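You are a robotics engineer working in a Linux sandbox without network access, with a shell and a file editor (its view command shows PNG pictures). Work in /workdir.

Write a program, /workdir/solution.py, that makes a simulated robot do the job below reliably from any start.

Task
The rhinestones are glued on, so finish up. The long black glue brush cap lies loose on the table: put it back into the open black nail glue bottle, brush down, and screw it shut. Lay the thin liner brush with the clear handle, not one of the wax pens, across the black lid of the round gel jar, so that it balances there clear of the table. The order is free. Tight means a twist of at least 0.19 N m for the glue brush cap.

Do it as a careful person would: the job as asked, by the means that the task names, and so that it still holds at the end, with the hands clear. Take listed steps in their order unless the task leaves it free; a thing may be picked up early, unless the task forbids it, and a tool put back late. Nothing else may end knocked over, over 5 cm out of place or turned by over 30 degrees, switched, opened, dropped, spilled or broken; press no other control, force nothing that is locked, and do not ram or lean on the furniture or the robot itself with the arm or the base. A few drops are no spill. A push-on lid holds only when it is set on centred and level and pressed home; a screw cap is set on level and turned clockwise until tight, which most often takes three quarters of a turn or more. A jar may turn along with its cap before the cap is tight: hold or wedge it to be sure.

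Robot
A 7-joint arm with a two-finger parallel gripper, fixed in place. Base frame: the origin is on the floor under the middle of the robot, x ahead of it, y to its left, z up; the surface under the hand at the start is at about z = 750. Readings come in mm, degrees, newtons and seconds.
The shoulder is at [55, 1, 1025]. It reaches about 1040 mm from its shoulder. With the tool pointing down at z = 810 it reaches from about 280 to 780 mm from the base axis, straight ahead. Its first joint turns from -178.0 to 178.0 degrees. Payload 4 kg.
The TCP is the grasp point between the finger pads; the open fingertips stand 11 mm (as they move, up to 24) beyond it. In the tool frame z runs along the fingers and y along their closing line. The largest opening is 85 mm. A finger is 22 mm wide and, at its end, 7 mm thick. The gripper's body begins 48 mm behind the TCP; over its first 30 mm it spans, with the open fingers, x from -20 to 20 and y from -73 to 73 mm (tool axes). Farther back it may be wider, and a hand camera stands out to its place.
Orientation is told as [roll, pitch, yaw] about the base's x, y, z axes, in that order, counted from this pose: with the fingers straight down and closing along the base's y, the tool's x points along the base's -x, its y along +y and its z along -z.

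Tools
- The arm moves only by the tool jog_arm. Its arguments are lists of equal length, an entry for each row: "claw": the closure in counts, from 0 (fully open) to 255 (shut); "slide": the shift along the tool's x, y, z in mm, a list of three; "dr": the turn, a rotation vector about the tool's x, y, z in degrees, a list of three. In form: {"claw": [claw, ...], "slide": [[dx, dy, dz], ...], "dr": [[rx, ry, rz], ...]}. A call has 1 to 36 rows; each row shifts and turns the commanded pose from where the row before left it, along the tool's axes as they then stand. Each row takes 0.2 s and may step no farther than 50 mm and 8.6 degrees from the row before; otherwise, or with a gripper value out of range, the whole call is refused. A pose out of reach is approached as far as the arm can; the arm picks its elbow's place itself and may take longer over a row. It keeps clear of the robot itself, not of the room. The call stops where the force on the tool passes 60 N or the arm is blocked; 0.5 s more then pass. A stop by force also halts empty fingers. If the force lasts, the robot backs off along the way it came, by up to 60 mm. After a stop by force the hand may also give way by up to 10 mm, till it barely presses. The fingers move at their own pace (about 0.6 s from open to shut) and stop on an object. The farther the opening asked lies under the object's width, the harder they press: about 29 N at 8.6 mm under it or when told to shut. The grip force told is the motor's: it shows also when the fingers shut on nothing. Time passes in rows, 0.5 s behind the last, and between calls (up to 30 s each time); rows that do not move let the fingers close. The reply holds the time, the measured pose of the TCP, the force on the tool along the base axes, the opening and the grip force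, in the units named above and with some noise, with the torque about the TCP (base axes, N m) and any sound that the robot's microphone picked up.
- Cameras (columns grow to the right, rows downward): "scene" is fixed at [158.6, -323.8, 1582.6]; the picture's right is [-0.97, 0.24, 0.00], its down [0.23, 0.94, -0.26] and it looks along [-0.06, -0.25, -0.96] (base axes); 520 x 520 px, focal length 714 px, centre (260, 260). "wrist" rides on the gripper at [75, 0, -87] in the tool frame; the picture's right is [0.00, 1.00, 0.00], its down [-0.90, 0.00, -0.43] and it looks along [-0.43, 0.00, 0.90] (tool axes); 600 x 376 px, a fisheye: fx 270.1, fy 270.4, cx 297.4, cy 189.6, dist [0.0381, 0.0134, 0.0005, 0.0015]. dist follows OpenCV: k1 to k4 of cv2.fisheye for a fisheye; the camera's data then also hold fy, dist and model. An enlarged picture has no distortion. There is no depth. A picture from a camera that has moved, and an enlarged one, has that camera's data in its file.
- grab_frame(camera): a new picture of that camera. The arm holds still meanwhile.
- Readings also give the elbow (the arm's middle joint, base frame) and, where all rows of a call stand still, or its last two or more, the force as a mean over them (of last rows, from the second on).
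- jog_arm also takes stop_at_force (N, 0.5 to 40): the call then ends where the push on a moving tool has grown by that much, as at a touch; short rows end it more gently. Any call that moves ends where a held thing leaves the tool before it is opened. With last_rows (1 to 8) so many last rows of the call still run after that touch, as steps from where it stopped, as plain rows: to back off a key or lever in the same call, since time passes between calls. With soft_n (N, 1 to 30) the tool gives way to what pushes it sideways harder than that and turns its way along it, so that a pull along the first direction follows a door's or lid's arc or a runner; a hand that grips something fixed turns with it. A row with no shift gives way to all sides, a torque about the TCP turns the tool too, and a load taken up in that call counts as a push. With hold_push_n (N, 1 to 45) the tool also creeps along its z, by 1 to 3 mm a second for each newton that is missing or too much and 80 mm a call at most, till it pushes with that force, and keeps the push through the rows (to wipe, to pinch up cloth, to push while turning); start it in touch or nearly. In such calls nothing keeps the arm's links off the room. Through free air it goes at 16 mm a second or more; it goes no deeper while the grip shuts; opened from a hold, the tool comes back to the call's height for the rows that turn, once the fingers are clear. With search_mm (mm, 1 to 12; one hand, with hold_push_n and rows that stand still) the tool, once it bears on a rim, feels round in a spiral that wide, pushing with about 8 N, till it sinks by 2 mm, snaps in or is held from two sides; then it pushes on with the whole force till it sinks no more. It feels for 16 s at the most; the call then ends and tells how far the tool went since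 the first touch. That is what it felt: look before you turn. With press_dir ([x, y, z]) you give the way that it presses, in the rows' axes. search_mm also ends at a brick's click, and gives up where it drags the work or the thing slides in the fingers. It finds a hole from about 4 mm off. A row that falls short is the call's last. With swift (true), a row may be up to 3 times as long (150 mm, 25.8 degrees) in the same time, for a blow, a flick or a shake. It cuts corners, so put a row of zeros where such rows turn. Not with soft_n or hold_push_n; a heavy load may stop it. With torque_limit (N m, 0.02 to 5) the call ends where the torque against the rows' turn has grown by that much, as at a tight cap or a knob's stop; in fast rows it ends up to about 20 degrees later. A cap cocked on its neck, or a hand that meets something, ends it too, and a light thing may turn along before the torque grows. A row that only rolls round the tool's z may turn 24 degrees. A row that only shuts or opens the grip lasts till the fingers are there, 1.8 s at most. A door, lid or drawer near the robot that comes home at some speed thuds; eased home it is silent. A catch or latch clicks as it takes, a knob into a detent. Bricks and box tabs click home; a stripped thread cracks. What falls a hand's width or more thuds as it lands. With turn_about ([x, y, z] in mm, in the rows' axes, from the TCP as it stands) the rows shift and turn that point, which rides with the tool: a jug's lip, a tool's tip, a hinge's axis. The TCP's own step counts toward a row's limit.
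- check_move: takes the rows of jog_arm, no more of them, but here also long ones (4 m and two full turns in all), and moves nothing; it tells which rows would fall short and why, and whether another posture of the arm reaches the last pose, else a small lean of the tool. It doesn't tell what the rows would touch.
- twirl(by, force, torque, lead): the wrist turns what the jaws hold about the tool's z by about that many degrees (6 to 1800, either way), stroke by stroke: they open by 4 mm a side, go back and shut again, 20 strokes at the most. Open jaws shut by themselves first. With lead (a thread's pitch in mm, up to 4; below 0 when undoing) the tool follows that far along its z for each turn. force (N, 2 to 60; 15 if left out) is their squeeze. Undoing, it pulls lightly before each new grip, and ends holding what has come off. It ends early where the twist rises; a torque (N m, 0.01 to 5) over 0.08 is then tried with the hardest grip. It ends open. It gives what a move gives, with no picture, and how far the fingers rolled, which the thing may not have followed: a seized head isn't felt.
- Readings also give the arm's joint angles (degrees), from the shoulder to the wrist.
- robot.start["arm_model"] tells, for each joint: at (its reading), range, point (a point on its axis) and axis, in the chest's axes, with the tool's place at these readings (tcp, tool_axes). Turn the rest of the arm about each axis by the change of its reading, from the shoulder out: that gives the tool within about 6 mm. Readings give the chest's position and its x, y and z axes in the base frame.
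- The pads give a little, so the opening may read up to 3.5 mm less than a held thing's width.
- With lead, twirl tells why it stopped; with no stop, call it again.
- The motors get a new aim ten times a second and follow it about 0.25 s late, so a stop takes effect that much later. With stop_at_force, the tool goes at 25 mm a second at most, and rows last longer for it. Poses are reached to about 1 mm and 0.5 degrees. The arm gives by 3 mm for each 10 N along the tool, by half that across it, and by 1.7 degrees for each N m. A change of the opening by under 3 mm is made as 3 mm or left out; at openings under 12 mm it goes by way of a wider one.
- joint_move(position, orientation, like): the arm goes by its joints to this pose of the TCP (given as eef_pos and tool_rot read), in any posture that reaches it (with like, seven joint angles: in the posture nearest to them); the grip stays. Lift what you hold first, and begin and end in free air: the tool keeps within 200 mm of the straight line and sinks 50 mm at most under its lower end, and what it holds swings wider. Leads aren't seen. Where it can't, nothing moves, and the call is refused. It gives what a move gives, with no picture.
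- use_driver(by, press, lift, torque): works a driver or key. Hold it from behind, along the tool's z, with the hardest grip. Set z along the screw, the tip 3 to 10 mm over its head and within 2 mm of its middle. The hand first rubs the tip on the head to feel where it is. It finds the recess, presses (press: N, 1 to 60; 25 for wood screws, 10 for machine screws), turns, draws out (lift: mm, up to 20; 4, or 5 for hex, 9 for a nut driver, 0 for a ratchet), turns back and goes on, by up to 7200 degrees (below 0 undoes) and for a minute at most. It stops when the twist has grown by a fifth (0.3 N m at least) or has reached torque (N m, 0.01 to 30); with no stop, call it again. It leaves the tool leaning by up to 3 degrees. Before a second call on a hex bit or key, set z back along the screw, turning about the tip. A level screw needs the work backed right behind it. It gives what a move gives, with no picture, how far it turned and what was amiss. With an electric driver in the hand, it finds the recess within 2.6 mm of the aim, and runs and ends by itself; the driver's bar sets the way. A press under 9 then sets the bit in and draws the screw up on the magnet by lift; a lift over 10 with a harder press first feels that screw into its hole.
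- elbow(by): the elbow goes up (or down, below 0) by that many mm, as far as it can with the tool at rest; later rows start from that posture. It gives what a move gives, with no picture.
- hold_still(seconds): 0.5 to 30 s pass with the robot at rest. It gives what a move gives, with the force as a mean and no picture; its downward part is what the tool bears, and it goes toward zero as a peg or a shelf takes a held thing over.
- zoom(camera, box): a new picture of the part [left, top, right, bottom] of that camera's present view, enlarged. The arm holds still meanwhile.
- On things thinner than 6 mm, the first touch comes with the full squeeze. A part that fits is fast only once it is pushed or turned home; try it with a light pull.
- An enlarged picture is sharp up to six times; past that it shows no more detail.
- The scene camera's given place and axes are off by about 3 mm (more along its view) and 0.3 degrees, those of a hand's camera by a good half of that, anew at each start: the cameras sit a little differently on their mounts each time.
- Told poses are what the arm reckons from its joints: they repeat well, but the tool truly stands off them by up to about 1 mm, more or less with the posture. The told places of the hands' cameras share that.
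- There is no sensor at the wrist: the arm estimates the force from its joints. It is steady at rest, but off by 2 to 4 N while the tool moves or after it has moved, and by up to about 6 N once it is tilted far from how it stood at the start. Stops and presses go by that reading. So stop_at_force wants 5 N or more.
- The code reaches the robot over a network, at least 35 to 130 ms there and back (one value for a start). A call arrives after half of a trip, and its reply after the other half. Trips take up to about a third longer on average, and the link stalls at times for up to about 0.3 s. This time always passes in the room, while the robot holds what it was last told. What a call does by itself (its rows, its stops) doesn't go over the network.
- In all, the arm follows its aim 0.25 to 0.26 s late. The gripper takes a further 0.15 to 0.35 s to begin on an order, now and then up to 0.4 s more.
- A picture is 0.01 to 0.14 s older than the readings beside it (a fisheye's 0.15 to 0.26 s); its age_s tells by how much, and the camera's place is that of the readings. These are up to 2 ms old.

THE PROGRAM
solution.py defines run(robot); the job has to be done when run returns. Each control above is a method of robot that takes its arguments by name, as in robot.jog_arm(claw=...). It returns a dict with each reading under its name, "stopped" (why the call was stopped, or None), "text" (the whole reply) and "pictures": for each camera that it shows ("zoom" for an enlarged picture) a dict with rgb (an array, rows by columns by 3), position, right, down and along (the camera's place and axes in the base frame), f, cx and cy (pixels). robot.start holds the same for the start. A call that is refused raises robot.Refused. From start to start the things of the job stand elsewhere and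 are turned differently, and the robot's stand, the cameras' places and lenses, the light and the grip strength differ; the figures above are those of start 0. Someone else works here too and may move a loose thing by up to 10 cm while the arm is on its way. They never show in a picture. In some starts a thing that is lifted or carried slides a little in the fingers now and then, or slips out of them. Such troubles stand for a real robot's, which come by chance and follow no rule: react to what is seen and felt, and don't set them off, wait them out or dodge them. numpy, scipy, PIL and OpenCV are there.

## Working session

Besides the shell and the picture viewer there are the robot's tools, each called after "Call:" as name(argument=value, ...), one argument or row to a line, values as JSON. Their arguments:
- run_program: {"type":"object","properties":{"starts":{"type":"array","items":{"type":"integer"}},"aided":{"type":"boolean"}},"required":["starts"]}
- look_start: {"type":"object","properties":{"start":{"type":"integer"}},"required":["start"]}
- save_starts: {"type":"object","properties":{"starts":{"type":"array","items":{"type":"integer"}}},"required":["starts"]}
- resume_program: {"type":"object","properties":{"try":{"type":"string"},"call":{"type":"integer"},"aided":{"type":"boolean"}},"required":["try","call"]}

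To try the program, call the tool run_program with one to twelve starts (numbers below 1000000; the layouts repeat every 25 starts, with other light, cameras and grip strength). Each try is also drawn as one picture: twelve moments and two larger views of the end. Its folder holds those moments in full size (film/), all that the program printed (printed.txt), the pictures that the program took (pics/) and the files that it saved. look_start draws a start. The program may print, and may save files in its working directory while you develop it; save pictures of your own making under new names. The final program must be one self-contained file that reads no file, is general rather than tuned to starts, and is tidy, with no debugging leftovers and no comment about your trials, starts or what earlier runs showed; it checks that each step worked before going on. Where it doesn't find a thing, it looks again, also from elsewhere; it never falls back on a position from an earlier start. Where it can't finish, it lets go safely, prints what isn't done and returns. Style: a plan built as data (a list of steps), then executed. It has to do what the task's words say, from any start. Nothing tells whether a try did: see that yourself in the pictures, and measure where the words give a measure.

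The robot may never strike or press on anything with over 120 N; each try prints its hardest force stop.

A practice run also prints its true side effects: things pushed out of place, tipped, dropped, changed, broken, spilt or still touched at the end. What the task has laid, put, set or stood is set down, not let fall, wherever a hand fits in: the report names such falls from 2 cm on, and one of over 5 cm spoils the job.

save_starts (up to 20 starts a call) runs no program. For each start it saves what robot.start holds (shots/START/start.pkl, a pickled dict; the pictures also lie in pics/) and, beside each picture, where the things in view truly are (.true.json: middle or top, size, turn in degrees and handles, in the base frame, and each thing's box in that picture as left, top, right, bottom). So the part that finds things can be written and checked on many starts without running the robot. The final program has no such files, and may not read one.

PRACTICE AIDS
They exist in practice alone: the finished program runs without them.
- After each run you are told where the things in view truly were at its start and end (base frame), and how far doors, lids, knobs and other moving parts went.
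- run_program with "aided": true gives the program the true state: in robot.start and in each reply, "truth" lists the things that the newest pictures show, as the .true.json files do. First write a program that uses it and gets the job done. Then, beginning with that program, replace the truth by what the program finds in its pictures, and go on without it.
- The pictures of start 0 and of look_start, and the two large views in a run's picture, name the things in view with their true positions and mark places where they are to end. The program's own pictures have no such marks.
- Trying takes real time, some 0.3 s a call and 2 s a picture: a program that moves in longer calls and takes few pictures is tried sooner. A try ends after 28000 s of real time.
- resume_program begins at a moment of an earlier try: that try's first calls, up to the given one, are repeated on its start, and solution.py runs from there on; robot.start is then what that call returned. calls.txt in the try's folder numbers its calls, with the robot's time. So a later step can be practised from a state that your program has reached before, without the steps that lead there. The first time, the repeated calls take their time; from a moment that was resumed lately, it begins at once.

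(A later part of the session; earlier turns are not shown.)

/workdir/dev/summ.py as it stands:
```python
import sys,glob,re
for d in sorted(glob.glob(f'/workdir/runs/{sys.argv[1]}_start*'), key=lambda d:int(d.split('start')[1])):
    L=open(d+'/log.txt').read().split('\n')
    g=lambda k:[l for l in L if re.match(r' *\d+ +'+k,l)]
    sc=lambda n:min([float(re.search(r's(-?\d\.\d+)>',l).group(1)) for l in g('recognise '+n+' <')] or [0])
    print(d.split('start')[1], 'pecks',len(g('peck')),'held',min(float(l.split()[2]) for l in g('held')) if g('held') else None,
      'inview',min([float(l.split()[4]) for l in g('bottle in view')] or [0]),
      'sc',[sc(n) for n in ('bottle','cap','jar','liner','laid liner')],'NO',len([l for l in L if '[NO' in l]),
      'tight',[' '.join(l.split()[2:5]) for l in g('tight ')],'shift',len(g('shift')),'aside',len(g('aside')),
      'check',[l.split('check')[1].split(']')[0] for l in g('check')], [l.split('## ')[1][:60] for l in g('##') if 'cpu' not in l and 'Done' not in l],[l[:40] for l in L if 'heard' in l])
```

Call:
run_program(
  starts=[212,213,214,215,216,217,218,219,220,221,222,223],
)

```text
start 212: the program ran to its end; ended at 319 s after 184 calls; force stops 0; side effects: none; picture: runs/042_start212/film.png
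truly, at the start (base frame, mm): nail glue bottle middle [144.0, -532.0, 778.0], turned 4.0 degrees; liner brush middle [31.0, -574.0, 755.0], turned -67.0 degrees; gel jar lid middle [16.0, -646.0, 789.0], turned 0.0 degrees; nail drill handpiece middle [447.0, -465.0, 766.0], turned 0.0 degrees; handpiece cradle middle [450.0, -465.0, 761.0], turned 0.0 degrees; pearl wax pen middle [249.0, -480.0, 755.0], turned -67.0 degrees; sanding band middle [531.0, -465.0, 766.0], turned to -0.0 degrees (shut 0.0, open 360.0); cherry brush cap middle [585.0, -565.0, 789.0], turned -14.0 degrees
truly, at the end (base frame, mm): nail glue bottle middle [144.0, -533.0, 778.0], turned 65.0 degrees; liner brush middle [21.0, -647.0, 800.0], turned -7.0 degrees; gel jar lid middle [16.0, -646.0, 789.0], turned 0.0 degrees; primer brush cap middle [-25.0, -533.0, 787.0], turned 8.0 degrees; builder gel jar middle [16.0, -646.0, 770.0], turned 0.0 degrees; primer bottle middle [-25.0, -533.0, 774.0], turned 8.0 degrees; blue wax pen middle [-44.0, -533.0, 756.0], turned 97.0 degrees; glue brush cap middle [144.0, -533.0, 803.0], turned 37.0 degrees; cotton swab middle [-29.0, -486.0, 752.0], turned 102.0 degrees; quilted arm rest middle [116.0, -792.0, 772.0]; drill power switch middle [-232.0, -543.0, 822.0], turned to -13.0 degrees (shut -13.0, open 13.0); direction slider middle [-240.0, -503.0, 825.0], slid to 0.0 (shut 0.0, open 14.0); nail drill control box middle [-270.0, -525.0, 785.0], turned 0.0 degrees; gel curing lamp middle [-280.0, -825.0, 800.0], turned 0.0 degrees; pearl wax pen middle [249.0, -480.0, 755.0], turned -67.0 degrees; coiled cord middle [61.0, -405.0, 678.0]
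truly, parts that move: sanding band turns from 0 (shut) to 360 (open) degrees: -0 at the start, -0 to -0 on the way, -0 at the end; drill power switch turns from -13 (shut) to 13 (open) degrees: -13 at the start, -13 to -13 on the way, -13 at the end; direction slider slides from 0 (shut) to 14 (open) mm: 0 at the start, 0 to 0 on the way, 0 at the end; speed dial turns from 0 (shut) to 270 (open) degrees: 0 at the start, 0 to 0 on the way, 0 at the end
184 Done.
184 cpu 31 calls 184

start 213: the program ran to its end; ended at 325 s after 200 calls; force stops 0; side effects: none; picture: runs/042_start213/film.png
truly, at the start (base frame, mm): nail glue bottle middle [341.0, -596.0, 778.0], turned 35.0 degrees; liner brush middle [131.0, -524.0, 755.0], turned -67.0 degrees; gel jar lid middle [116.0, -596.0, 789.0], turned 0.0 degrees; nail drill handpiece middle [547.0, -415.0, 766.0], turned 0.0 degrees; handpiece cradle middle [550.0, -415.0, 761.0], turned 0.0 degrees; sanding band middle [631.0, -415.0, 766.0], turned to -0.0 degrees (shut 0.0, open 360.0); pearl wax pen middle [349.0, -430.0, 755.0], turned -67.0 degrees; cherry brush cap middle [685.0, -515.0, 789.0], turned -14.0 degrees; cherry polish bottle middle [685.0, -515.0, 774.0], turned -14.0 degrees
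truly, at the end (base frame, mm): nail glue bottle middle [341.0, -601.0, 778.0], turned 96.0 degrees; liner brush middle [122.0, -597.0, 800.0], turned -8.0 degrees; gel jar lid middle [116.0, -596.0, 789.0], turned 0.0 degrees; primer brush cap middle [75.0, -483.0, 787.0], turned 8.0 degrees; builder gel jar middle [116.0, -596.0, 770.0], turned 0.0 degrees; primer bottle middle [75.0, -483.0, 774.0], turned 8.0 degrees; blue wax pen middle [56.0, -483.0, 756.0], turned 97.0 degrees; cotton swab middle [71.0, -436.0, 752.0], turned 102.0 degrees; quilted arm rest middle [216.0, -742.0, 772.0]; drill power switch middle [-132.0, -493.0, 822.0], turned to -13.0 degrees (shut -13.0, open 13.0); glue brush cap middle [341.0, -601.0, 803.0], turned 108.0 degrees; direction slider middle [-140.0, -453.0, 825.0], slid to 0.0 (shut 0.0, open 14.0); speed dial middle [-191.0, -492.0, 826.0], turned to 0.0 degrees (shut 0.0, open 270.0); nail drill control box middle [-170.0, -475.0, 785.0], turned 0.0 degrees; gel curing lamp middle [-180.0, -775.0, 800.0], turned 0.0 degrees; pearl wax pen middle [349.0, -430.0, 755.0], turned -67.0 degrees
truly, parts that move: sanding band turns from 0 (shut) to 360 (open) degrees: -0 at the start, -0 to -0 on the way, -0 at the end; direction slider slides from 0 (shut) to 14 (open) mm: 0 at the start, 0 to 0 on the way, 0 at the end; drill power switch turns from -13 (shut) to 13 (open) degrees: -13 at the start, -13 to -13 on the way, -13 at the end; speed dial turns from 0 (shut) to 270 (open) degrees: 0 at the start, 0 to 0 on the way, 0 at the end; dust collector switch turns from -13 (shut) to 13 (open) degrees: -13 at the start, -13 to -13 on the way, -13 at the end
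200 Done.
200 cpu 32 calls 200

start 214: the program ran to its end; ended at 377 s after 223 calls; force stops 0; side effects: none; picture: runs/042_start214/film.png
truly, at the start (base frame, mm): nail glue bottle middle [193.0, -541.0, 778.0], turned 166.0 degrees; liner brush middle [253.0, -694.0, 755.0], turned 5.0 degrees; gel jar lid middle [66.0, -696.0, 789.0], turned 0.0 degrees; primer brush cap middle [25.0, -583.0, 787.0], turned 8.0 degrees; primer bottle middle [25.0, -583.0, 774.0], turned 8.0 degrees; cotton swab middle [21.0, -536.0, 752.0], turned 102.0 degrees; blue wax pen middle [6.0, -583.0, 756.0], turned 97.0 degrees; direction slider middle [-190.0, -553.0, 825.0], slid to 0.0 (shut 0.0, open 14.0); pearl wax pen middle [299.0, -530.0, 755.0], turned -67.0 degrees; coiled cord middle [111.0, -455.0, 678.0]; glue brush cap middle [230.0, -617.0, 759.0], turned 0.0 degrees; builder gel jar middle [66.0, -696.0, 770.0], turned 0.0 degrees; drill power switch middle [-182.0, -593.0, 822.0], turned to -13.0 degrees (shut -13.0, open 13.0); speed dial middle [-241.0, -592.0, 826.0], turned to 0.0 degrees (shut 0.0, open 270.0); nail drill control box middle [-220.0, -575.0, 785.0], turned 0.0 degrees
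truly, at the end (base frame, mm): nail glue bottle middle [174.0, -536.0, 778.0], turned 12.0 degrees; liner brush middle [71.0, -696.0, 800.0], turned -10.0 degrees; gel jar lid middle [66.0, -696.0, 789.0], turned 0.0 degrees; builder gel jar middle [66.0, -696.0, 770.0], turned 0.0 degrees; primer brush cap middle [25.0, -583.0, 787.0], turned 8.0 degrees; primer bottle middle [25.0, -583.0, 774.0], turned 8.0 degrees; blue wax pen middle [6.0, -583.0, 756.0], turned 97.0 degrees; glue brush cap middle [174.0, -536.0, 803.0], turned 160.0 degrees; cotton swab middle [21.0, -536.0, 752.0], turned 102.0 degrees; quilted arm rest middle [166.0, -842.0, 772.0]; drill power switch middle [-182.0, -593.0, 822.0], turned to -13.0 degrees (shut -13.0, open 13.0); direction slider middle [-190.0, -553.0, 825.0], slid to 0.0 (shut 0.0, open 14.0); nail drill control box middle [-220.0, -575.0, 785.0], turned 0.0 degrees; gel curing lamp middle [-230.0, -875.0, 800.0], turned 0.0 degrees; pearl wax pen middle [299.0, -530.0, 755.0], turned -67.0 degrees; coiled cord middle [111.0, -455.0, 678.0]
truly, parts that move: direction slider slides from 0 (shut) to 14 (open) mm: 0 at the start, 0 to 0 on the way, 0 at the end; drill power switch turns from -13 (shut) to 13 (open) degrees: -13 at the start, -13 to -13 on the way, -13 at the end; speed dial turns from 0 (shut) to 270 (open) degrees: 0 at the start, 0 to 0 on the way, 0 at the end; dust collector switch turns from -13 (shut) to 13 (open) degrees: -13 at the start, -13 to -13 on the way, -13 at the end; sanding band turns from 0 (shut) to 360 (open) degrees: -0 at the start, -0 to -0 on the way, -0 at the end
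92 screw the cap down: the cap's top is not where it should be
223 Done.
223 cpu 31 calls 223

start 215: the program ran to its end; ended at 329 s after 199 calls; force stops 0; side effects: none; picture: runs/042_start215/film.png
truly, at the start (base frame, mm): nail glue bottle middle [323.0, -400.0, 778.0], turned 147.0 degrees; liner brush middle [477.0, -288.0, 755.0], turned -100.0 degrees; gel jar lid middle [503.0, -410.0, 789.0], turned 45.0 degrees; pearl wax pen middle [551.0, -128.0, 755.0], turned -22.0 degrees; glue brush cap middle [564.0, -239.0, 759.0], turned 45.0 degrees; primer brush cap middle [394.0, -360.0, 787.0], turned 53.0 degrees; primer bottle middle [394.0, -360.0, 774.0], turned 53.0 degrees; nail drill handpiece middle [680.0, 22.0, 766.0], turned 45.0 degrees; cotton swab middle [358.0, -329.0, 752.0], turned 147.0 degrees; builder gel jar middle [503.0, -410.0, 770.0], turned 45.0 degrees; paper towel middle [763.0, -183.0, 751.0], its own corners [[839.0, -159.0, 750.0], [839.0, -159.0, 751.0], [791.0, -258.0, 751.0], [791.0, -258.0, 750.0]], 53% lying open; blue wax pen middle [381.0, -373.0, 756.0], turned 142.0 degrees; handpiece cradle middle [682.0, 25.0, 761.0], turned 45.0 degrees; coiled cord middle [365.0, -208.0, 678.0]; quilted arm rest middle [677.0, -443.0, 772.0]; cotton swab middle [827.0, -61.0, 752.0], turned 59.0 degrees
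truly, at the end (base frame, mm): nail glue bottle middle [326.0, -405.0, 778.0], turned -151.0 degrees; liner brush middle [499.0, -413.0, 800.0], turned -144.0 degrees; gel jar lid middle [503.0, -410.0, 789.0], turned 45.0 degrees; primer brush cap middle [394.0, -360.0, 787.0], turned 53.0 degrees; builder gel jar middle [503.0, -410.0, 770.0], turned 45.0 degrees; glue brush cap middle [326.0, -405.0, 803.0], turned 48.0 degrees; primer bottle middle [394.0, -360.0, 774.0], turned 53.0 degrees; blue wax pen middle [381.0, -373.0, 756.0], turned 142.0 degrees; cotton swab middle [358.0, -329.0, 752.0], turned 147.0 degrees; quilted arm rest middle [677.0, -443.0, 772.0]; drill power switch middle [255.0, -513.0, 822.0], turned to -13.0 degrees (shut -13.0, open 13.0); direction slider middle [221.0, -490.0, 825.0], slid to 0.0 (shut 0.0, open 14.0); speed dial middle [212.0, -554.0, 826.0], turned to 0.0 degrees (shut 0.0, open 270.0); nail drill control box middle [216.0, -527.0, 785.0], turned 45.0 degrees; gel curing lamp middle [421.0, -746.0, 800.0], turned 45.0 degrees; pearl wax pen middle [551.0, -128.0, 755.0], turned -22.0 degrees
truly, parts that move: drill power switch turns from -13 (shut) to 13 (open) degrees: -13 at the start, -13 to -13 on the way, -13 at the end; direction slider slides from 0 (shut) to 14 (open) mm: 0 at the start, 0 to 0 on the way, 0 at the end; speed dial turns from 0 (shut) to 270 (open) degrees: 0 at the start, 0 to 0 on the way, 0 at the end; dust collector switch turns from -13 (shut) to 13 (open) degrees: -13 at the start, -13 to -13 on the way, -13 at the end; sanding band turns from 0 (shut) to 360 (open) degrees: -0 at the start, -0 to -0 on the way, -0 at the end
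199 Done.
199 cpu 31 calls 199

start 216: the program ran to its end; ended at 319 s after 189 calls; force stops 0; side effects: none; picture: runs/042_start216/film.png
truly, at the start (base frame, mm): nail glue bottle middle [13.0, -596.0, 778.0], turned 92.0 degrees; liner brush middle [131.0, -574.0, 755.0], turned -67.0 degrees; gel jar lid middle [116.0, -646.0, 789.0], turned 0.0 degrees; pearl wax pen middle [349.0, -480.0, 755.0], turned -67.0 degrees; glue brush cap middle [280.0, -567.0, 759.0], turned 0.0 degrees; nail drill handpiece middle [547.0, -465.0, 766.0], turned 0.0 degrees; primer brush cap middle [75.0, -533.0, 787.0], turned 8.0 degrees; handpiece cradle middle [550.0, -465.0, 761.0], turned 0.0 degrees; primer bottle middle [75.0, -533.0, 774.0], turned 8.0 degrees; cotton swab middle [71.0, -486.0, 752.0], turned 102.0 degrees; coiled cord middle [161.0, -405.0, 678.0]; blue wax pen middle [56.0, -533.0, 756.0], turned 97.0 degrees; paper towel middle [460.0, -669.0, 751.0], its own corners [[531.0, -706.0, 750.0], [531.0, -706.0, 751.0], [427.0, -741.0, 751.0], [427.0, -741.0, 750.0]], 53% lying open; builder gel jar middle [116.0, -646.0, 770.0], turned 0.0 degrees
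truly, at the end (base frame, mm): nail glue bottle middle [9.0, -594.0, 778.0], turned 153.0 degrees; liner brush middle [120.0, -646.0, 800.0], turned -8.0 degrees; gel jar lid middle [116.0, -646.0, 789.0], turned 0.0 degrees; glue brush cap middle [9.0, -594.0, 803.0], turned 84.0 degrees; primer brush cap middle [75.0, -533.0, 787.0], turned 8.0 degrees; builder gel jar middle [116.0, -646.0, 770.0], turned 0.0 degrees; primer bottle middle [75.0, -533.0, 774.0], turned 8.0 degrees; blue wax pen middle [56.0, -533.0, 756.0], turned 97.0 degrees; cotton swab middle [71.0, -486.0, 752.0], turned 102.0 degrees; quilted arm rest middle [216.0, -792.0, 772.0]; drill power switch middle [-132.0, -543.0, 822.0], turned to -13.0 degrees (shut -13.0, open 13.0); direction slider middle [-140.0, -503.0, 825.0], slid to 0.0 (shut 0.0, open 14.0); nail drill control box middle [-170.0, -525.0, 785.0], turned 0.0 degrees; ninety second button middle [-140.0, -880.0, 850.0], slid to -0.0 (shut 0.0, open 2.0); gel curing lamp middle [-180.0, -825.0, 800.0], turned 0.0 degrees; pearl wax pen middle [349.0, -480.0, 755.0], turned -67.0 degrees
truly, parts that move: direction slider slides from 0 (shut) to 14 (open) mm: 0 at the start, 0 to 0 on the way, 0 at the end; drill power switch turns from -13 (shut) to 13 (open) degrees: -13 at the start, -13 to -13 on the way, -13 at the end; speed dial turns from 0 (shut) to 270 (open) degrees: 0 at the start, 0 to 0 on the way, 0 at the end; ninety second button slides from 0 (shut) to 2 (open) mm: -0 at the start, -0 to -0 on the way, -0 at the end; sixty second button slides from 0 (shut) to 2 (open) mm: -0 at the start, -0 to -0 on the way, -0 at the end; thirty second button slides from 0 (shut) to 2 (open) mm: -0 at the start, -0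 to -0 on the way, -0 at the end; sanding band turns from 0 (shut) to 360 (open) degrees: -0 at the start, -0 to -0 on the way, -0 at the end
189 Done.
189 cpu 32 calls 189

start 217: the program ran to its end; ended at 342 s after 199 calls; force stops 0; side effects: none; picture: runs/042_start217/film.png
truly, at the start (base frame, mm): nail glue bottle middle [367.0, -444.0, 778.0], turned -4.0 degrees; liner brush middle [81.0, -524.0, 755.0], turned -67.0 degrees; gel jar lid middle [66.0, -596.0, 789.0], turned 0.0 degrees; pearl wax pen middle [299.0, -430.0, 755.0], turned -67.0 degrees; nail drill handpiece middle [497.0, -415.0, 766.0], turned 0.0 degrees; glue brush cap middle [230.0, -517.0, 759.0], turned 0.0 degrees; handpiece cradle middle [500.0, -415.0, 761.0], turned 0.0 degrees; primer brush cap middle [25.0, -483.0, 787.0], turned 8.0 degrees; sanding band middle [581.0, -415.0, 766.0], turned to -0.0 degrees (shut 0.0, open 360.0); paper towel middle [410.0, -619.0, 751.0], its own corners [[481.0, -656.0, 750.0], [481.0, -656.0, 751.0], [377.0, -691.0, 751.0], [377.0, -691.0, 750.0]], 53% lying open; primer bottle middle [25.0, -483.0, 774.0], turned 8.0 degrees; cotton swab middle [21.0, -436.0, 752.0], turned 102.0 degrees; coiled cord middle [111.0, -355.0, 678.0]
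truly, at the end (base frame, mm): nail glue bottle middle [367.0, -443.0, 778.0], turned 55.0 degrees; liner brush middle [71.0, -596.0, 800.0], turned -7.0 degrees; gel jar lid middle [66.0, -596.0, 789.0], turned 0.0 degrees; primer brush cap middle [25.0, -483.0, 787.0], turned 8.0 degrees; builder gel jar middle [66.0, -596.0, 770.0], turned 0.0 degrees; primer bottle middle [25.0, -483.0, 774.0], turned 8.0 degrees; blue wax pen middle [6.0, -483.0, 756.0], turned 97.0 degrees; cotton swab middle [21.0, -436.0, 752.0], turned 102.0 degrees; quilted arm rest middle [166.0, -742.0, 772.0]; drill power switch middle [-182.0, -493.0, 822.0], turned to -13.0 degrees (shut -13.0, open 13.0); direction slider middle [-190.0, -453.0, 825.0], slid to 0.0 (shut 0.0, open 14.0); nail drill control box middle [-220.0, -475.0, 785.0], turned 0.0 degrees; gel curing lamp middle [-230.0, -775.0, 800.0], turned 0.0 degrees; pearl wax pen middle [299.0, -430.0, 755.0], turned -67.0 degrees; coiled cord middle [111.0, -355.0, 678.0]; glue brush cap middle [367.0, -443.0, 803.0], turned 165.0 degrees
truly, parts that move: sanding band turns from 0 (shut) to 360 (open) degrees: -0 at the start, -0 to -0 on the way, -0 at the end; drill power switch turns from -13 (shut) to 13 (open) degrees: -13 at the start, -13 to -13 on the way, -13 at the end; direction slider slides from 0 (shut) to 14 (open) mm: 0 at the start, 0 to 0 on the way, 0 at the end; speed dial turns from 0 (shut) to 270 (open) degrees: 0 at the start, 0 to 0 on the way, 0 at the end
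199 Done.
199 cpu 33 calls 199

start 218: the program ran to its end; ended at 340 s after 199 calls; force stops 0; side effects: none; picture: runs/042_start218/film.png
truly, at the start (base frame, mm): nail glue bottle middle [602.0, -216.0, 778.0], turned 114.0 degrees; liner brush middle [375.0, -455.0, 755.0], turned 127.0 degrees; gel jar lid middle [503.0, -410.0, 789.0], turned 45.0 degrees; primer brush cap middle [394.0, -360.0, 787.0], turned 53.0 degrees; primer bottle middle [394.0, -360.0, 774.0], turned 53.0 degrees; glue brush cap middle [564.0, -239.0, 759.0], turned 45.0 degrees; cotton swab middle [359.0, -329.0, 752.0], turned 147.0 degrees; blue wax pen middle [381.0, -373.0, 756.0], turned 142.0 degrees; pearl wax pen middle [551.0, -128.0, 755.0], turned -22.0 degrees; builder gel jar middle [503.0, -410.0, 770.0], turned 45.0 degrees; coiled cord middle [365.0, -208.0, 678.0]; drill power switch middle [256.0, -513.0, 822.0], turned to -13.0 degrees (shut -13.0, open 13.0); direction slider middle [221.0, -490.0, 825.0], slid to 0.0 (shut 0.0, open 14.0); quilted arm rest middle [677.0, -443.0, 772.0]; paper towel middle [763.0, -183.0, 751.0], its own corners [[839.0, -159.0, 750.0], [839.0, -159.0, 751.0], [791.0, -258.0, 751.0], [791.0, -258.0, 750.0]], 53% lying open; nail drill handpiece middle [680.0, 23.0, 766.0], turned 45.0 degrees
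truly, at the end (base frame, mm): nail glue bottle middle [599.0, -222.0, 778.0], turned 175.0 degrees; liner brush middle [507.0, -408.0, 800.0], turned 37.0 degrees; gel jar lid middle [503.0, -410.0, 789.0], turned 45.0 degrees; primer brush cap middle [394.0, -360.0, 787.0], turned 53.0 degrees; builder gel jar middle [503.0, -410.0, 770.0], turned 45.0 degrees; primer bottle middle [394.0, -360.0, 774.0], turned 53.0 degrees; blue wax pen middle [381.0, -373.0, 756.0], turned 142.0 degrees; cotton swab middle [359.0, -329.0, 752.0], turned 147.0 degrees; quilted arm rest middle [677.0, -443.0, 772.0]; glue brush cap middle [599.0, -222.0, 803.0], turned 158.0 degrees; drill power switch middle [256.0, -513.0, 822.0], turned to -13.0 degrees (shut -13.0, open 13.0); direction slider middle [221.0, -490.0, 825.0], slid to 0.0 (shut 0.0, open 14.0); nail drill control box middle [216.0, -527.0, 785.0], turned 45.0 degrees; gel curing lamp middle [421.0, -746.0, 800.0], turned 45.0 degrees; pearl wax pen middle [551.0, -128.0, 755.0], turned -22.0 degrees; coiled cord middle [365.0, -208.0, 678.0]
truly, parts that move: drill power switch turns from -13 (shut) to 13 (open) degrees: -13 at the start, -13 to -13 on the way, -13 at the end; direction slider slides from 0 (shut) to 14 (open) mm: 0 at the start, 0 to 0 on the way, 0 at the end; speed dial turns from 0 (shut) to 270 (open) degrees: 0 at the start, 0 to 0 on the way, 0 at the end; ninety second button slides from 0 (shut) to 2 (open) mm: -0 at the start, -0 to -0 on the way, -0 at the end; sixty second button slides from 0 (shut) to 2 (open) mm: -0 at the start, -0 to -0 on the way, -0 at the end; thirty second button slides from 0 (shut) to 2 (open) mm: -0 at the start, -0 to -0 on the way, -0 at the end;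 dust collector switch turns from -13 (shut) to 13 (open) degrees: -13 at the start, -13 to -13 on the way, -13 at the end; sanding band turns from 0 (shut) to 360 (open) degrees: -0 at the start, -0 to -0 on the way, -0 at the end
199 Done.
199 cpu 29 calls 199

start 219: the program ran to its end; ended at 334 s after 196 calls; force stops 0; side effects: none; picture: runs/042_start219/film.png
truly, at the start (base frame, mm): nail glue bottle middle [194.0, -645.0, 778.0], turned -15.0 degrees; liner brush middle [77.0, -580.0, 755.0], turned -100.0 degrees; gel jar lid middle [16.0, -646.0, 789.0], turned 0.0 degrees; nail drill handpiece middle [447.0, -465.0, 766.0], turned 0.0 degrees; pearl wax pen middle [249.0, -480.0, 755.0], turned -67.0 degrees; handpiece cradle middle [450.0, -465.0, 761.0], turned 0.0 degrees; glue brush cap middle [180.0, -567.0, 759.0], turned 0.0 degrees; cherry brush cap middle [585.0, -565.0, 789.0], turned -14.0 degrees; paper towel middle [360.0, -669.0, 751.0], its own corners [[431.0, -706.0, 750.0], [431.0, -706.0, 751.0], [327.0, -741.0, 751.0], [327.0, -741.0, 750.0]], 53% lying open; cotton swab middle [492.0, -628.0, 752.0], turned 14.0 degrees; cherry polish bottle middle [585.0, -565.0, 774.0], turned -14.0 degrees; cotton swab middle [500.0, -648.0, 752.0], turned -5.0 degrees; cotton swab middle [495.0, -665.0, 752.0], turned 8.0 degrees; rose brush cap middle [635.0, -573.0, 789.0], turned -6.0 degrees; rose polish bottle middle [635.0, -573.0, 774.0], turned -6.0 degrees; primer brush cap middle [-25.0, -533.0, 787.0], turned 8.0 degrees
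truly, at the end (base frame, mm): nail glue bottle middle [194.0, -646.0, 778.0], turned 46.0 degrees; liner brush middle [11.0, -645.0, 800.0], turned 169.0 degrees; gel jar lid middle [15.0, -646.0, 789.0], turned 0.0 degrees; primer brush cap middle [-25.0, -533.0, 787.0], turned 8.0 degrees; builder gel jar middle [15.0, -646.0, 770.0], turned 0.0 degrees; primer bottle middle [-25.0, -533.0, 774.0], turned 8.0 degrees; blue wax pen middle [-44.0, -533.0, 756.0], turned 97.0 degrees; glue brush cap middle [194.0, -646.0, 803.0], turned 72.0 degrees; cotton swab middle [-29.0, -486.0, 752.0], turned 102.0 degrees; quilted arm rest middle [116.0, -792.0, 772.0]; drill power switch middle [-232.0, -543.0, 822.0], turned to -13.0 degrees (shut -13.0, open 13.0); direction slider middle [-240.0, -503.0, 825.0], slid to 0.0 (shut 0.0, open 14.0); nail drill control box middle [-270.0, -525.0, 785.0], turned 0.0 degrees; gel curing lamp middle [-280.0, -825.0, 800.0], turned 0.0 degrees; pearl wax pen middle [249.0, -480.0, 755.0], turned -67.0 degrees; coiled cord middle [61.0, -405.0, 678.0]
truly, parts that move: drill power switch turns from -13 (shut) to 13 (open) degrees: -13 at the start, -13 to -13 on the way, -13 at the end; direction slider slides from 0 (shut) to 14 (open) mm: 0 at the start, 0 to 0 on the way, 0 at the end; speed dial turns from 0 (shut) to 270 (open) degrees: 0 at the start, 0 to 0 on the way, 0 at the end; sanding band turns from 0 (shut) to 360 (open) degrees: -0 at the start, -0 to -0 on the way, -0 at the end
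196 Done.
196 cpu 32 calls 196

start 220: the program ran to its end; ended at 340 s after 195 calls; force stops 0; side effects: none; picture: runs/042_start220/film.png
truly, at the start (base frame, mm): nail glue bottle middle [422.0, -537.0, 778.0], turned 139.0 degrees; liner brush middle [219.0, -499.0, 755.0], turned 179.0 degrees; gel jar lid middle [116.0, -646.0, 789.0], turned 0.0 degrees; pearl wax pen middle [349.0, -480.0, 755.0], turned -67.0 degrees; primer brush cap middle [75.0, -533.0, 787.0], turned 8.0 degrees; glue brush cap middle [280.0, -567.0, 759.0], turned 0.0 degrees; cotton swab middle [71.0, -486.0, 752.0], turned 102.0 degrees; primer bottle middle [75.0, -533.0, 774.0], turned 8.0 degrees; nail drill handpiece middle [547.0, -465.0, 766.0], turned 0.0 degrees; coiled cord middle [161.0, -405.0, 678.0]; blue wax pen middle [56.0, -533.0, 756.0], turned 97.0 degrees; handpiece cradle middle [550.0, -465.0, 761.0], turned 0.0 degrees
truly, at the end (base frame, mm): nail glue bottle middle [423.0, -542.0, 778.0], turned -163.0 degrees; liner brush middle [111.0, -646.0, 800.0], turned 178.0 degrees; gel jar lid middle [116.0, -646.0, 789.0], turned 0.0 degrees; primer brush cap middle [75.0, -533.0, 787.0], turned 8.0 degrees; builder gel jar middle [116.0, -646.0, 770.0], turned 0.0 degrees; primer bottle middle [75.0, -533.0, 774.0], turned 8.0 degrees; blue wax pen middle [56.0, -533.0, 756.0], turned 97.0 degrees; cotton swab middle [71.0, -486.0, 752.0], turned 102.0 degrees; quilted arm rest middle [216.0, -792.0, 772.0]; drill power switch middle [-132.0, -543.0, 822.0], turned to -13.0 degrees (shut -13.0, open 13.0); direction slider middle [-140.0, -503.0, 825.0], slid to 0.0 (shut 0.0, open 14.0); speed dial middle [-191.0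, -542.0, 826.0], turned to 0.0 degrees (shut 0.0, open 270.0); nail drill control box middle [-170.0, -525.0, 785.0], turned 0.0 degrees; gel curing lamp middle [-180.0, -825.0, 800.0], turned 0.0 degrees; pearl wax pen middle [349.0, -480.0, 755.0], turned -67.0 degrees; coiled cord middle [161.0, -405.0, 678.0]
truly, parts that move: direction slider slides from 0 (shut) to 14 (open) mm: 0 at the start, 0 to 0 on the way, 0 at the end; drill power switch turns from -13 (shut) to 13 (open) degrees: -13 at the start, -13 to -13 on the way, -13 at the end; speed dial turns from 0 (shut) to 270 (open) degrees: 0 at the start, 0 to 0 on the way, 0 at the end; dust collector switch turns from -13 (shut) to 13 (open) degrees: -13 at the start, -13 to -13 on the way, -13 at the end; sanding band turns from 0 (shut) to 360 (open) degrees: -0 at the start, -0 to -0 on the way, -0 at the end; ninety second button slides from 0 (shut) to 2 (open) mm: -0 at the start, -0 to -0 on the way, -0 at the end
195 Done.
195 cpu 31 calls 195

start 221: the program ran to its end; ended at 435 s after 239 calls; force stops 0; side effects: none; picture: runs/042_start221/film.png
truly, at the start (base frame, mm): nail glue bottle middle [189.0, -615.0, 778.0], turned -89.0 degrees; liner brush middle [81.0, -574.0, 755.0], turned -67.0 degrees; gel jar lid middle [66.0, -646.0, 789.0], turned 0.0 degrees; primer brush cap middle [25.0, -533.0, 787.0], turned 8.0 degrees; primer bottle middle [25.0, -533.0, 774.0], turned 8.0 degrees; cotton swab middle [21.0, -486.0, 752.0], turned 102.0 degrees; blue wax pen middle [6.0, -533.0, 756.0], turned 97.0 degrees; glue brush cap middle [230.0, -567.0, 759.0], turned 0.0 degrees; pearl wax pen middle [299.0, -480.0, 755.0], turned -67.0 degrees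; builder gel jar middle [66.0, -646.0, 770.0], turned 0.0 degrees; coiled cord middle [111.0, -405.0, 678.0]; direction slider middle [-190.0, -503.0, 825.0], slid to 0.0 (shut 0.0, open 14.0); drill power switch middle [-182.0, -543.0, 822.0], turned to -13.0 degrees (shut -13.0, open 13.0); speed dial middle [-241.0, -542.0, 826.0], turned to 0.0 degrees (shut 0.0, open 270.0); nail drill control box middle [-220.0, -525.0, 785.0], turned 0.0 degrees; quilted arm rest middle [166.0, -792.0, 772.0]
truly, at the end (base frame, mm): nail glue bottle middle [169.0, -615.0, 778.0], turned -30.0 degrees; liner brush middle [72.0, -645.0, 800.0], turned -7.0 degrees; gel jar lid middle [66.0, -646.0, 789.0], turned 0.0 degrees; primer brush cap middle [25.0, -533.0, 787.0], turned 8.0 degrees; glue brush cap middle [169.0, -615.0, 803.0], turned 48.0 degrees; builder gel jar middle [66.0, -646.0, 770.0], turned 0.0 degrees; primer bottle middle [25.0, -533.0, 774.0], turned 8.0 degrees; blue wax pen middle [6.0, -533.0, 756.0], turned 97.0 degrees; cotton swab middle [21.0, -486.0, 752.0], turned 102.0 degrees; quilted arm rest middle [166.0, -792.0, 772.0]; drill power switch middle [-182.0, -543.0, 822.0], turned to -13.0 degrees (shut -13.0, open 13.0); direction slider middle [-190.0, -503.0, 825.0], slid to 0.0 (shut 0.0, open 14.0); speed dial middle [-241.0, -542.0, 826.0], turned to 0.0 degrees (shut 0.0, open 270.0); nail drill control box middle [-220.0, -525.0, 785.0], turned 0.0 degrees; gel curing lamp middle [-230.0, -825.0, 800.0], turned 0.0 degrees; pearl wax pen middle [299.0, -480.0, 755.0], turned -67.0 degrees
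truly, parts that move: direction slider slides from 0 (shut) to 14 (open) mm: 0 at the start, 0 to 0 on the way, 0 at the end; drill power switch turns from -13 (shut) to 13 (open) degrees: -13 at the start, -13 to -13 on the way, -13 at the end; speed dial turns from 0 (shut) to 270 (open) degrees: 0 at the start, 0 to 0 on the way, 0 at the end; dust collector switch turns from -13 (shut) to 13 (open) degrees: -13 at the start, -13 to -13 on the way, -13 at the end; sanding band turns from 0 (shut) to 360 (open) degrees: -0 at the start, -0 to -0 on the way, -0 at the end
239 Done.
239 cpu 44 calls 239

start 222: the program ran to its end; ended at 317 s after 195 calls; force stops 0; side effects: none; picture: runs/042_start222/film.png
truly, at the start (base frame, mm): nail glue bottle middle [267.0, -583.0, 778.0], turned -125.0 degrees; liner brush middle [79.0, -488.0, 755.0], turned 143.0 degrees; gel jar lid middle [16.0, -596.0, 789.0], turned 0.0 degrees; direction slider middle [-240.0, -453.0, 825.0], slid to 0.0 (shut 0.0, open 14.0); drill power switch middle [-232.0, -493.0, 822.0], turned to -13.0 degrees (shut -13.0, open 13.0); speed dial middle [-291.0, -492.0, 826.0], turned to 0.0 degrees (shut 0.0, open 270.0); nail drill control box middle [-270.0, -475.0, 785.0], turned 0.0 degrees; primer brush cap middle [-25.0, -483.0, 787.0], turned 8.0 degrees; blue wax pen middle [-44.0, -483.0, 756.0], turned 97.0 degrees; primer bottle middle [-25.0, -483.0, 774.0], turned 8.0 degrees; cotton swab middle [-29.0, -436.0, 752.0], turned 102.0 degrees; builder gel jar middle [16.0, -596.0, 770.0], turned 0.0 degrees; gel curing lamp middle [-280.0, -775.0, 800.0], turned 0.0 degrees; coiled cord middle [61.0, -355.0, 678.0]; nail drill control box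 cord middle [-550.0, -463.0, 761.0]; ninety second button middle [-240.0, -830.0, 850.0], slid to -0.0 (shut 0.0, open 2.0)
truly, at the end (base frame, mm): nail glue bottle middle [266.0, -585.0, 778.0], turned -64.0 degrees; liner brush middle [10.0, -595.0, 800.0], turned 174.0 degrees; gel jar lid middle [16.0, -596.0, 789.0], turned 0.0 degrees; primer brush cap middle [-25.0, -483.0, 787.0], turned 8.0 degrees; builder gel jar middle [16.0, -596.0, 770.0], turned 0.0 degrees; primer bottle middle [-25.0, -483.0, 774.0], turned 8.0 degrees; blue wax pen middle [-44.0, -483.0, 756.0], turned 97.0 degrees; cotton swab middle [-29.0, -436.0, 752.0], turned 102.0 degrees; quilted arm rest middle [116.0, -742.0, 772.0]; drill power switch middle [-232.0, -493.0, 822.0], turned to -13.0 degrees (shut -13.0, open 13.0); direction slider middle [-240.0, -453.0, 825.0], slid to 0.0 (shut 0.0, open 14.0); glue brush cap middle [266.0, -585.0, 803.0], turned 131.0 degrees; speed dial middle [-291.0, -492.0, 826.0], turned to 0.0 degrees (shut 0.0, open 270.0); nail drill control box middle [-270.0, -475.0, 785.0], turned 0.0 degrees; gel curing lamp middle [-280.0, -775.0, 800.0], turned 0.0 degrees; pearl wax pen middle [249.0, -430.0, 755.0], turned -67.0 degrees
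truly, parts that move: direction slider slides from 0 (shut) to 14 (open) mm: 0 at the start, 0 to 0 on the way, 0 at the end; drill power switch turns from -13 (shut) to 13 (open) degrees: -13 at the start, -13 to -13 on the way, -13 at the end; speed dial turns from 0 (shut) to 270 (open) degrees: 0 at the start, 0 to 0 on the way, 0 at the end; ninety second button slides from 0 (shut) to 2 (open) mm: -0 at the start, -0 to -0 on the way, -0 at the end; sixty second button slides from 0 (shut) to 2 (open) mm: -0 at the start, -0 to -0 on the way, -0 at the end; sanding band turns from 0 (shut) to 360 (open) degrees: -0 at the start, -0 to -0 on the way, -0 at the end
195 Done.
195 cpu 33 calls 195

start 223: the program ran to its end; ended at 339 s after 194 calls; force stops 0; side effects: none; picture: runs/042_start223/film.png
truly, at the start (base frame, mm): nail glue bottle middle [571.0, -255.0, 778.0], turned -136.0 degrees; liner brush middle [435.0, -477.0, 755.0], turned 129.0 degrees; gel jar lid middle [574.0, -410.0, 789.0], turned 45.0 degrees; pearl wax pen middle [622.0, -128.0, 755.0], turned -22.0 degrees; nail drill handpiece middle [751.0, 22.0, 766.0], turned 45.0 degrees; handpiece cradle middle [753.0, 25.0, 761.0], turned 45.0 degrees
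truly, at the end (base frame, mm): nail glue bottle middle [577.0, -259.0, 778.0], turned -76.0 degrees; liner brush middle [578.0, -407.0, 800.0], turned 39.0 degrees; gel jar lid middle [574.0, -410.0, 789.0], turned 45.0 degrees; primer brush cap middle [465.0, -360.0, 787.0], turned 53.0 degrees; builder gel jar middle [574.0, -410.0, 770.0], turned 45.0 degrees; primer bottle middle [465.0, -360.0, 774.0], turned 53.0 degrees; glue brush cap middle [577.0, -259.0, 803.0], turned 101.0 degrees; blue wax pen middle [451.0, -373.0, 756.0], turned 142.0 degrees; cotton swab middle [429.0, -329.0, 752.0], turned 147.0 degrees; quilted arm rest middle [748.0, -443.0, 772.0]; drill power switch middle [326.0, -513.0, 822.0], turned to -13.0 degrees (shut -13.0, open 13.0); direction slider middle [292.0, -490.0, 825.0], slid to 0.0 (shut 0.0, open 14.0); speed dial middle [283.0, -554.0, 826.0], turned to 0.0 degrees (shut 0.0, open 270.0); nail drill control box middle [286.0, -527.0, 785.0], turned 45.0 degrees; gel curing lamp middle [491.0, -746.0, 800.0], turned 45.0 degrees; pearl wax pen middle [622.0, -128.0, 755.0], turned -22.0 degrees
truly, parts that move: direction slider slides from 0 (shut) to 14 (open) mm: 0 at the start, 0 to 0 on the way, 0 at the end; drill power switch turns from -13 (shut) to 13 (open) degrees: -13 at the start, -13 to -13 on the way, -13 at the end; speed dial turns from 0 (shut) to 270 (open) degrees: 0 at the start, 0 to 0 on the way, 0 at the end; dust collector switch turns from -13 (shut) to 13 (open) degrees: -13 at the start, -13 to -13 on the way, -13 at the end; sanding band turns from 0 (shut) to 360 (open) degrees: -0 at the start, -0 to -0 on the way, -0 at the end; ninety second button slides from 0 (shut) to 2 (open) mm: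 -0 at the start, -0 to -0 on the way, -0 at the end
194 Done.
194 cpu 30 calls 194
```

```bash
python3 /workdir/dev/summ.py 042
```

```text
212 pecks 1 held 0.79 inview 0.51 sc [0.89, 0.68, 0.55, 0.78, 0.7] NO 0 tight ['True 3.50 45.10'] shift 0 aside 0 check [' [1.01 -1.54 4.50'] [] []
213 pecks 1 held 0.67 inview 0.41 sc [0.89, 0.68, 0.57, 0.78, 0.68] NO 1 tight ['True 1.30 40.20'] shift 0 aside 0 check [' [1.72 -0.06 4.50'] [] []
214 pecks 2 held 0.81 inview 0.21 sc [0.91, 0.7, 0.53, 0.85, 0.69] NO 0 tight ['True 0.90 46.90'] shift 0 aside 0 check [' [1.06 0.14 4.50'] ["screw the cap down: the cap's top is not where it should be "] []
215 pecks 3 held 0.75 inview 0.49 sc [0.9, 0.67, 0.39, 0.62, 0.64] NO 1 tight ['True 1.00 43.60'] shift 0 aside 0 check [' [0.56 -0.52 4.50'] [] []
216 pecks 1 held 0.71 inview 0.5 sc [0.9, 0.69, 0.55, 0.72, 0.7] NO 1 tight ['True 2.60 44.80'] shift 0 aside 0 check [' [-0.38 0.20 4.50'] [] []
217 pecks 2 held 0.72 inview 0.47 sc [0.92, 0.67, 0.56, 0.79, 0.68] NO 2 tight ['True 1.20 42.90'] shift 0 aside 0 check [' [1.42 -0.10 4.50'] [] []
218 pecks 2 held 0.81 inview 0.58 sc [0.89, 0.65, 0.36, 0.62, 0.68] NO 0 tight ['True 2.80 45.10'] shift 0 aside 0 check [' [1.21 -0.68 4.50'] [] []
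219 pecks 1 held 0.74 inview 0.31 sc [0.89, 0.7, 0.4, 0.54, 0.67] NO 0 tight ['True 1.20 38.00'] shift 0 aside 0 check [' [-0.96 -0.58 4.50'] [] []
220 pecks 1 held 0.63 inview 0.4 sc [0.9, 0.71, 0.54, 0.81, 0.69] NO 1 tight ['True 2.10 41.20'] shift 0 aside 0 check [' [0.42 0.14 4.50'] [] []
221 pecks 1 held 0.77 inview 0.49 sc [0.74, 0.56, 0.54, 0.77, 0.68] NO 0 tight ['True 1.70 44.60'] shift 1 aside 1 check [' [2.41 1.22 4.50'] [] []
222 pecks 1 held 0.76 inview 0.57 sc [0.86, 0.7, 0.54, 0.69, 0.69] NO 1 tight ['True 0.90 42.60'] shift 0 aside 0 check [' [-0.71 -0.78 4.50'] [] []
223 pecks 2 held 0.79 inview 0.44 sc [0.9, 0.67, 0.38, 0.64, 0.68] NO 0 tight ['True 0.90 44.80'] shift 0 aside 0 check [' [-0.09 0.29 4.50'] [] []
```

```bash
cd /workdir; cut -c1-150 runs/042_start214/log.txt | sed -n 1,50p; ls runs/042_start214/pics | grep png | tr '\n' ' '; cat dev/mont.py; cat dev/t33.py | head -20; sed -n 1,30p runs/042_start221/log.txt | cut -c1-150
```

```text
  0 -- survey 
 13 -- find the bottle 
 17   recognise bottle <[191.85 -543.00 780.00] 0.0 s0.94> 
 17 -- gauge the bottle 
 20   recognise bottle <[195.05 -542.30 780.00] 0.0 s0.93> 
 23   recognise bottle <[190.15 -540.20 780.00] 0.0 s0.91> 
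 23 bottle 193.22 -541.01 [-0.41 -1.63 -2.36] 
 23 -- find the cap 
 26   recognise cap <[230.15 -635.10 759.00] 89.5 s0.73> 
 26 -- make room 
 26 -- take the cap 
 26 cap grip 13 5.00 7.87 
 32   recognise cap <[229.45 -635.80 759.00] 89.5 s0.70> 
 34 touch 749.11 [-0.69 0.01 0.00] 
 36 grip 18.40 
 38 -- aim the cap 
 48 hover [-43.00 54.00 4.00 130.00 -60.00 -84.00 -4.00] 
 49 held 0.84 1 [-2.04 0.31 0.33] [-2.04 0.74 0.32] 17.90 
 51 held 0.82 1 [0.28 -0.03 -0.39] [0.31 -0.17 -0.03] 17.90 
 51 bottle in view 0.21 [-0.44 0.67] 
 52 -- set the cap on 
 53 peck [0.00 0.00] 3.25 [1.31 -0.02] 
 54 bottle in view 0.48 [-0.06 -0.44] 
 56 lifted -1.00 
 58 held 0.81 1 [-0.05 0.12 -1.39] [0.02 -0.11 -0.61] 17.70 
 58 miss [1.89 2.16] 
 60 peck [-2 -2] 3.29 [-0.30 -1.47] 
 61 bottle in view 0.36 [0.29 -0.58] 
 63 lifted 3.50 
 68 -- find the cap's top 
 80 top [183.24 -539.55 860.92] 0.37 
 80 -- screw the cap down 
 92 top [173.07 -535.55 857.36] 2.05 
 92 ## screw the cap down: the cap's top is not where it should be 
 96 -- find the cap's top 
103 top [171.10 -533.49 857.60] 0.33 
103 -- screw the cap down 
117 top [172.03 -533.14 855.21] 0.30 
132 top [173.18 -534.21 852.39] 0.21 
144 top [172.82 -535.47 851.05] 0.22 
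155 top [173.79 -535.19 850.99] 0.20 
155 -- tighten the cap 
166 pressed 1.60 46.90 [0.51 -1.41 22.41] 546.97 
171    ! [] stopped in row 2: the torque grew by the amount asked; the c 
171 tight True 0.90 46.90 [0.01 -0.81 23.11] 
177 top [174.31 -535.58 851.29] 0.29 
177 -- survey again 
189 -- find the jar 
192   recognise jar <[65.85 -695.70 795.00] 0.0 s0.82> 
192 -- find the liner 
000_scene.png 000_wrist.png 001_scene.png 007_wrist.png 012_wrist.png 015_wrist.png 020_zoom.png 024_zoom.png 028_zoom.png 032_zoom.png 040_zoom.png 062_zoom.png 064_zoom.png 068_zoom.png 070_zoom.png 072_zoom.png 076_zoom.png 078_zoom.png 096_zoom.png 099_zoom.png 111_zoom.png 113_zoom.png 124_zoom.png 126_zoom.png 140_zoom.png 142_zoom.png 157_zoom.png 159_zoom.png 171_zoom.png 173_zoom.png 183_zoom.png 186_zoom.png 207_zoom.png 210_zoom.png 215_wrist.png 219_wrist.png 223_wrist.png 226_zoom.png 230_zoom.png 236_zoom.png 248_zoom.png 260_zoom.png import sys,cv2,numpy as np
def mont(files,out,cols=4,size=400):
    ims=[]
    for f in files:
        im=cv2.imread(f) if isinstance(f,str) else f
        s=size/max(im.shape[:2]); im=cv2.resize(im,None,fx=s,fy=s,interpolation=cv2.INTER_AREA if s<1 else cv2.INTER_CUBIC)
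        c=np.zeros((size,size,3),np.uint8); c[:im.shape[0],:im.shape[1]]=im[:size,:size]
        if isinstance(f,str): cv2.putText(c,f.split('/')[-1][:-4],(3,14),0,0.45,(0,255,255),1)
        ims.append(c)
    while len(ims)%cols: ims.append(np.zeros((size,size,3),np.uint8))
    cv2.imwrite(out,np.vstack([np.hstack(ims[i:i+cols]) for i in range(0,len(ims),cols)]))
if __name__=='__main__':
    mont(sys.argv[4:],sys.argv[1],int(sys.argv[2]),int(sys.argv[3]))
from vis import *
import re
def zoomfile(run,call):
    lines=[l for l in open(f'/workdir/runs/{run}/calls.txt') if re.match(r'\s*\d+',l)]
    k=sum('zoom' in l for l in lines[:call])
    return pics(run,'zoom')[k-1]
def lift(before,after,base):
    """how far the bottle rose"""
    side=unit(np.cross(base-before['position'],UP))
    across,heights=np.meshgrid(np.arange(-16,16.1,0.3),np.arange(-14,30,0.3))
    points=base+across[...,None]*side+heights[...,None]*UP
    def face(cam,h):
        g=sample(cv2.GaussianBlur(channels(cam['rgb'])[0],(0,0),1.5),project(cam,points+h*UP))
        return np.gradient(g,axis=0)
    a=face(before,0); hs=np.arange(-3,10.1,0.5)
    sc=[np.corrcoef(a.ravel(),face(after,h).ravel())[0,1] for h in hs]
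    return hs[np.argmax(sc)],max(sc),max(s for s,h in zip(sc,hs) if abs(h-hs[np.argmax(sc)])>3)
if __name__=='__main__':
  for d in sorted(glob.glob('/workdir/runs/03[3-7]_start*')):
    run=d.split('/')[-1]; L=open(d+'/log.txt').read().split('\n'); out=[]
  0 -- survey 
 13 -- find the bottle 
 16   recognise bottle <[189.63 -616.32 780.00] 0.0 s0.90> 
 16 -- gauge the bottle 
 19   recognise bottle <[190.33 -614.92 780.00] 0.0 s0.90> 
 22   recognise bottle <[186.23 -615.92 780.00] 0.0 s0.84> 
 22 bottle 189.40 -615.04 [-0.97 0.02 0.28] 
 22 -- find the cap 
 25   recognise cap <[230.03 -585.22 759.00] 89.0 s0.74> 
 25 -- make room 
 25 shift [189.40 -615.04 802.00] [169.40 -615.04 802.00] 
 31   recognise bottle <[186.60 -615.34 780.00] 0.0 s0.74> 
 33 bottle grip 22.40 
 37 set down [-0.20 -0.26 0.20] 
 46   recognise bottle <[169.40 -615.04 780.00] 0.0 s0.91> 
 49   recognise bottle <[167.00 -615.74 780.00] 0.0 s0.89> 
 49 bottle 169.39 -615.20 [0.00 -0.06 0.07] 
 55   recognise cap <[230.03 -585.22 759.00] 89.5 s0.70> 
 57 touch 749.51 [0.00 0.00 0.00] 
 59 grip 18.50 
 61 aside [242.93 -559.02 774.80] -71.88 [0.48 0.51 1.63] 
 67 set down [0.67 -0.38 7.10] 
 76   recognise cap <[244.22 -565.71 759.00] 109.0 s0.68> 
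 76 -- take the cap 
 76 cap grip 13 15.00 2.25 
 84   recognise cap <[243.52 -567.01 759.00] 108.5 s0.56> 
 86 touch 749.56 [-1.02 -0.34 0.00] 
 88 grip 18.00 
 90 -- aim the cap 
 99 hover [-59.00 44.00 3.00 126.00 -40.00 -66.00 4.00] 
```

```bash
cd /workdir/runs/042_start214/pics; python3 /workdir/dev/mont.py /tmp/m.png 4 380 068_zoom.png 070_zoom.png 076_zoom.png 078_zoom.png 096_zoom.png 099_zoom.png 111_zoom.png 113_zoom.png; cd /workdir; grep -h " lifted" runs/03[6-9]*/log.txt runs/04*/log.txt | awk '{print $3}' | sort -n | uniq -c
```

```text
      2 -2.00
      4 -1.50
      1 -1.40
      1 -1.25
      3 -1.00
      2 -0.50
      1 -0.29
      1 0.57
      1 0.66
      1 3.29
      1 3.50
      1 4.00
      1 4.94
      1 5.43
      1 5.46
      4 5.50
      5 6.00
      1 6.12
      6 6.50
      1 6.63
      2 7.00
      1 7.10
      3 7.50
      3 8.00
```

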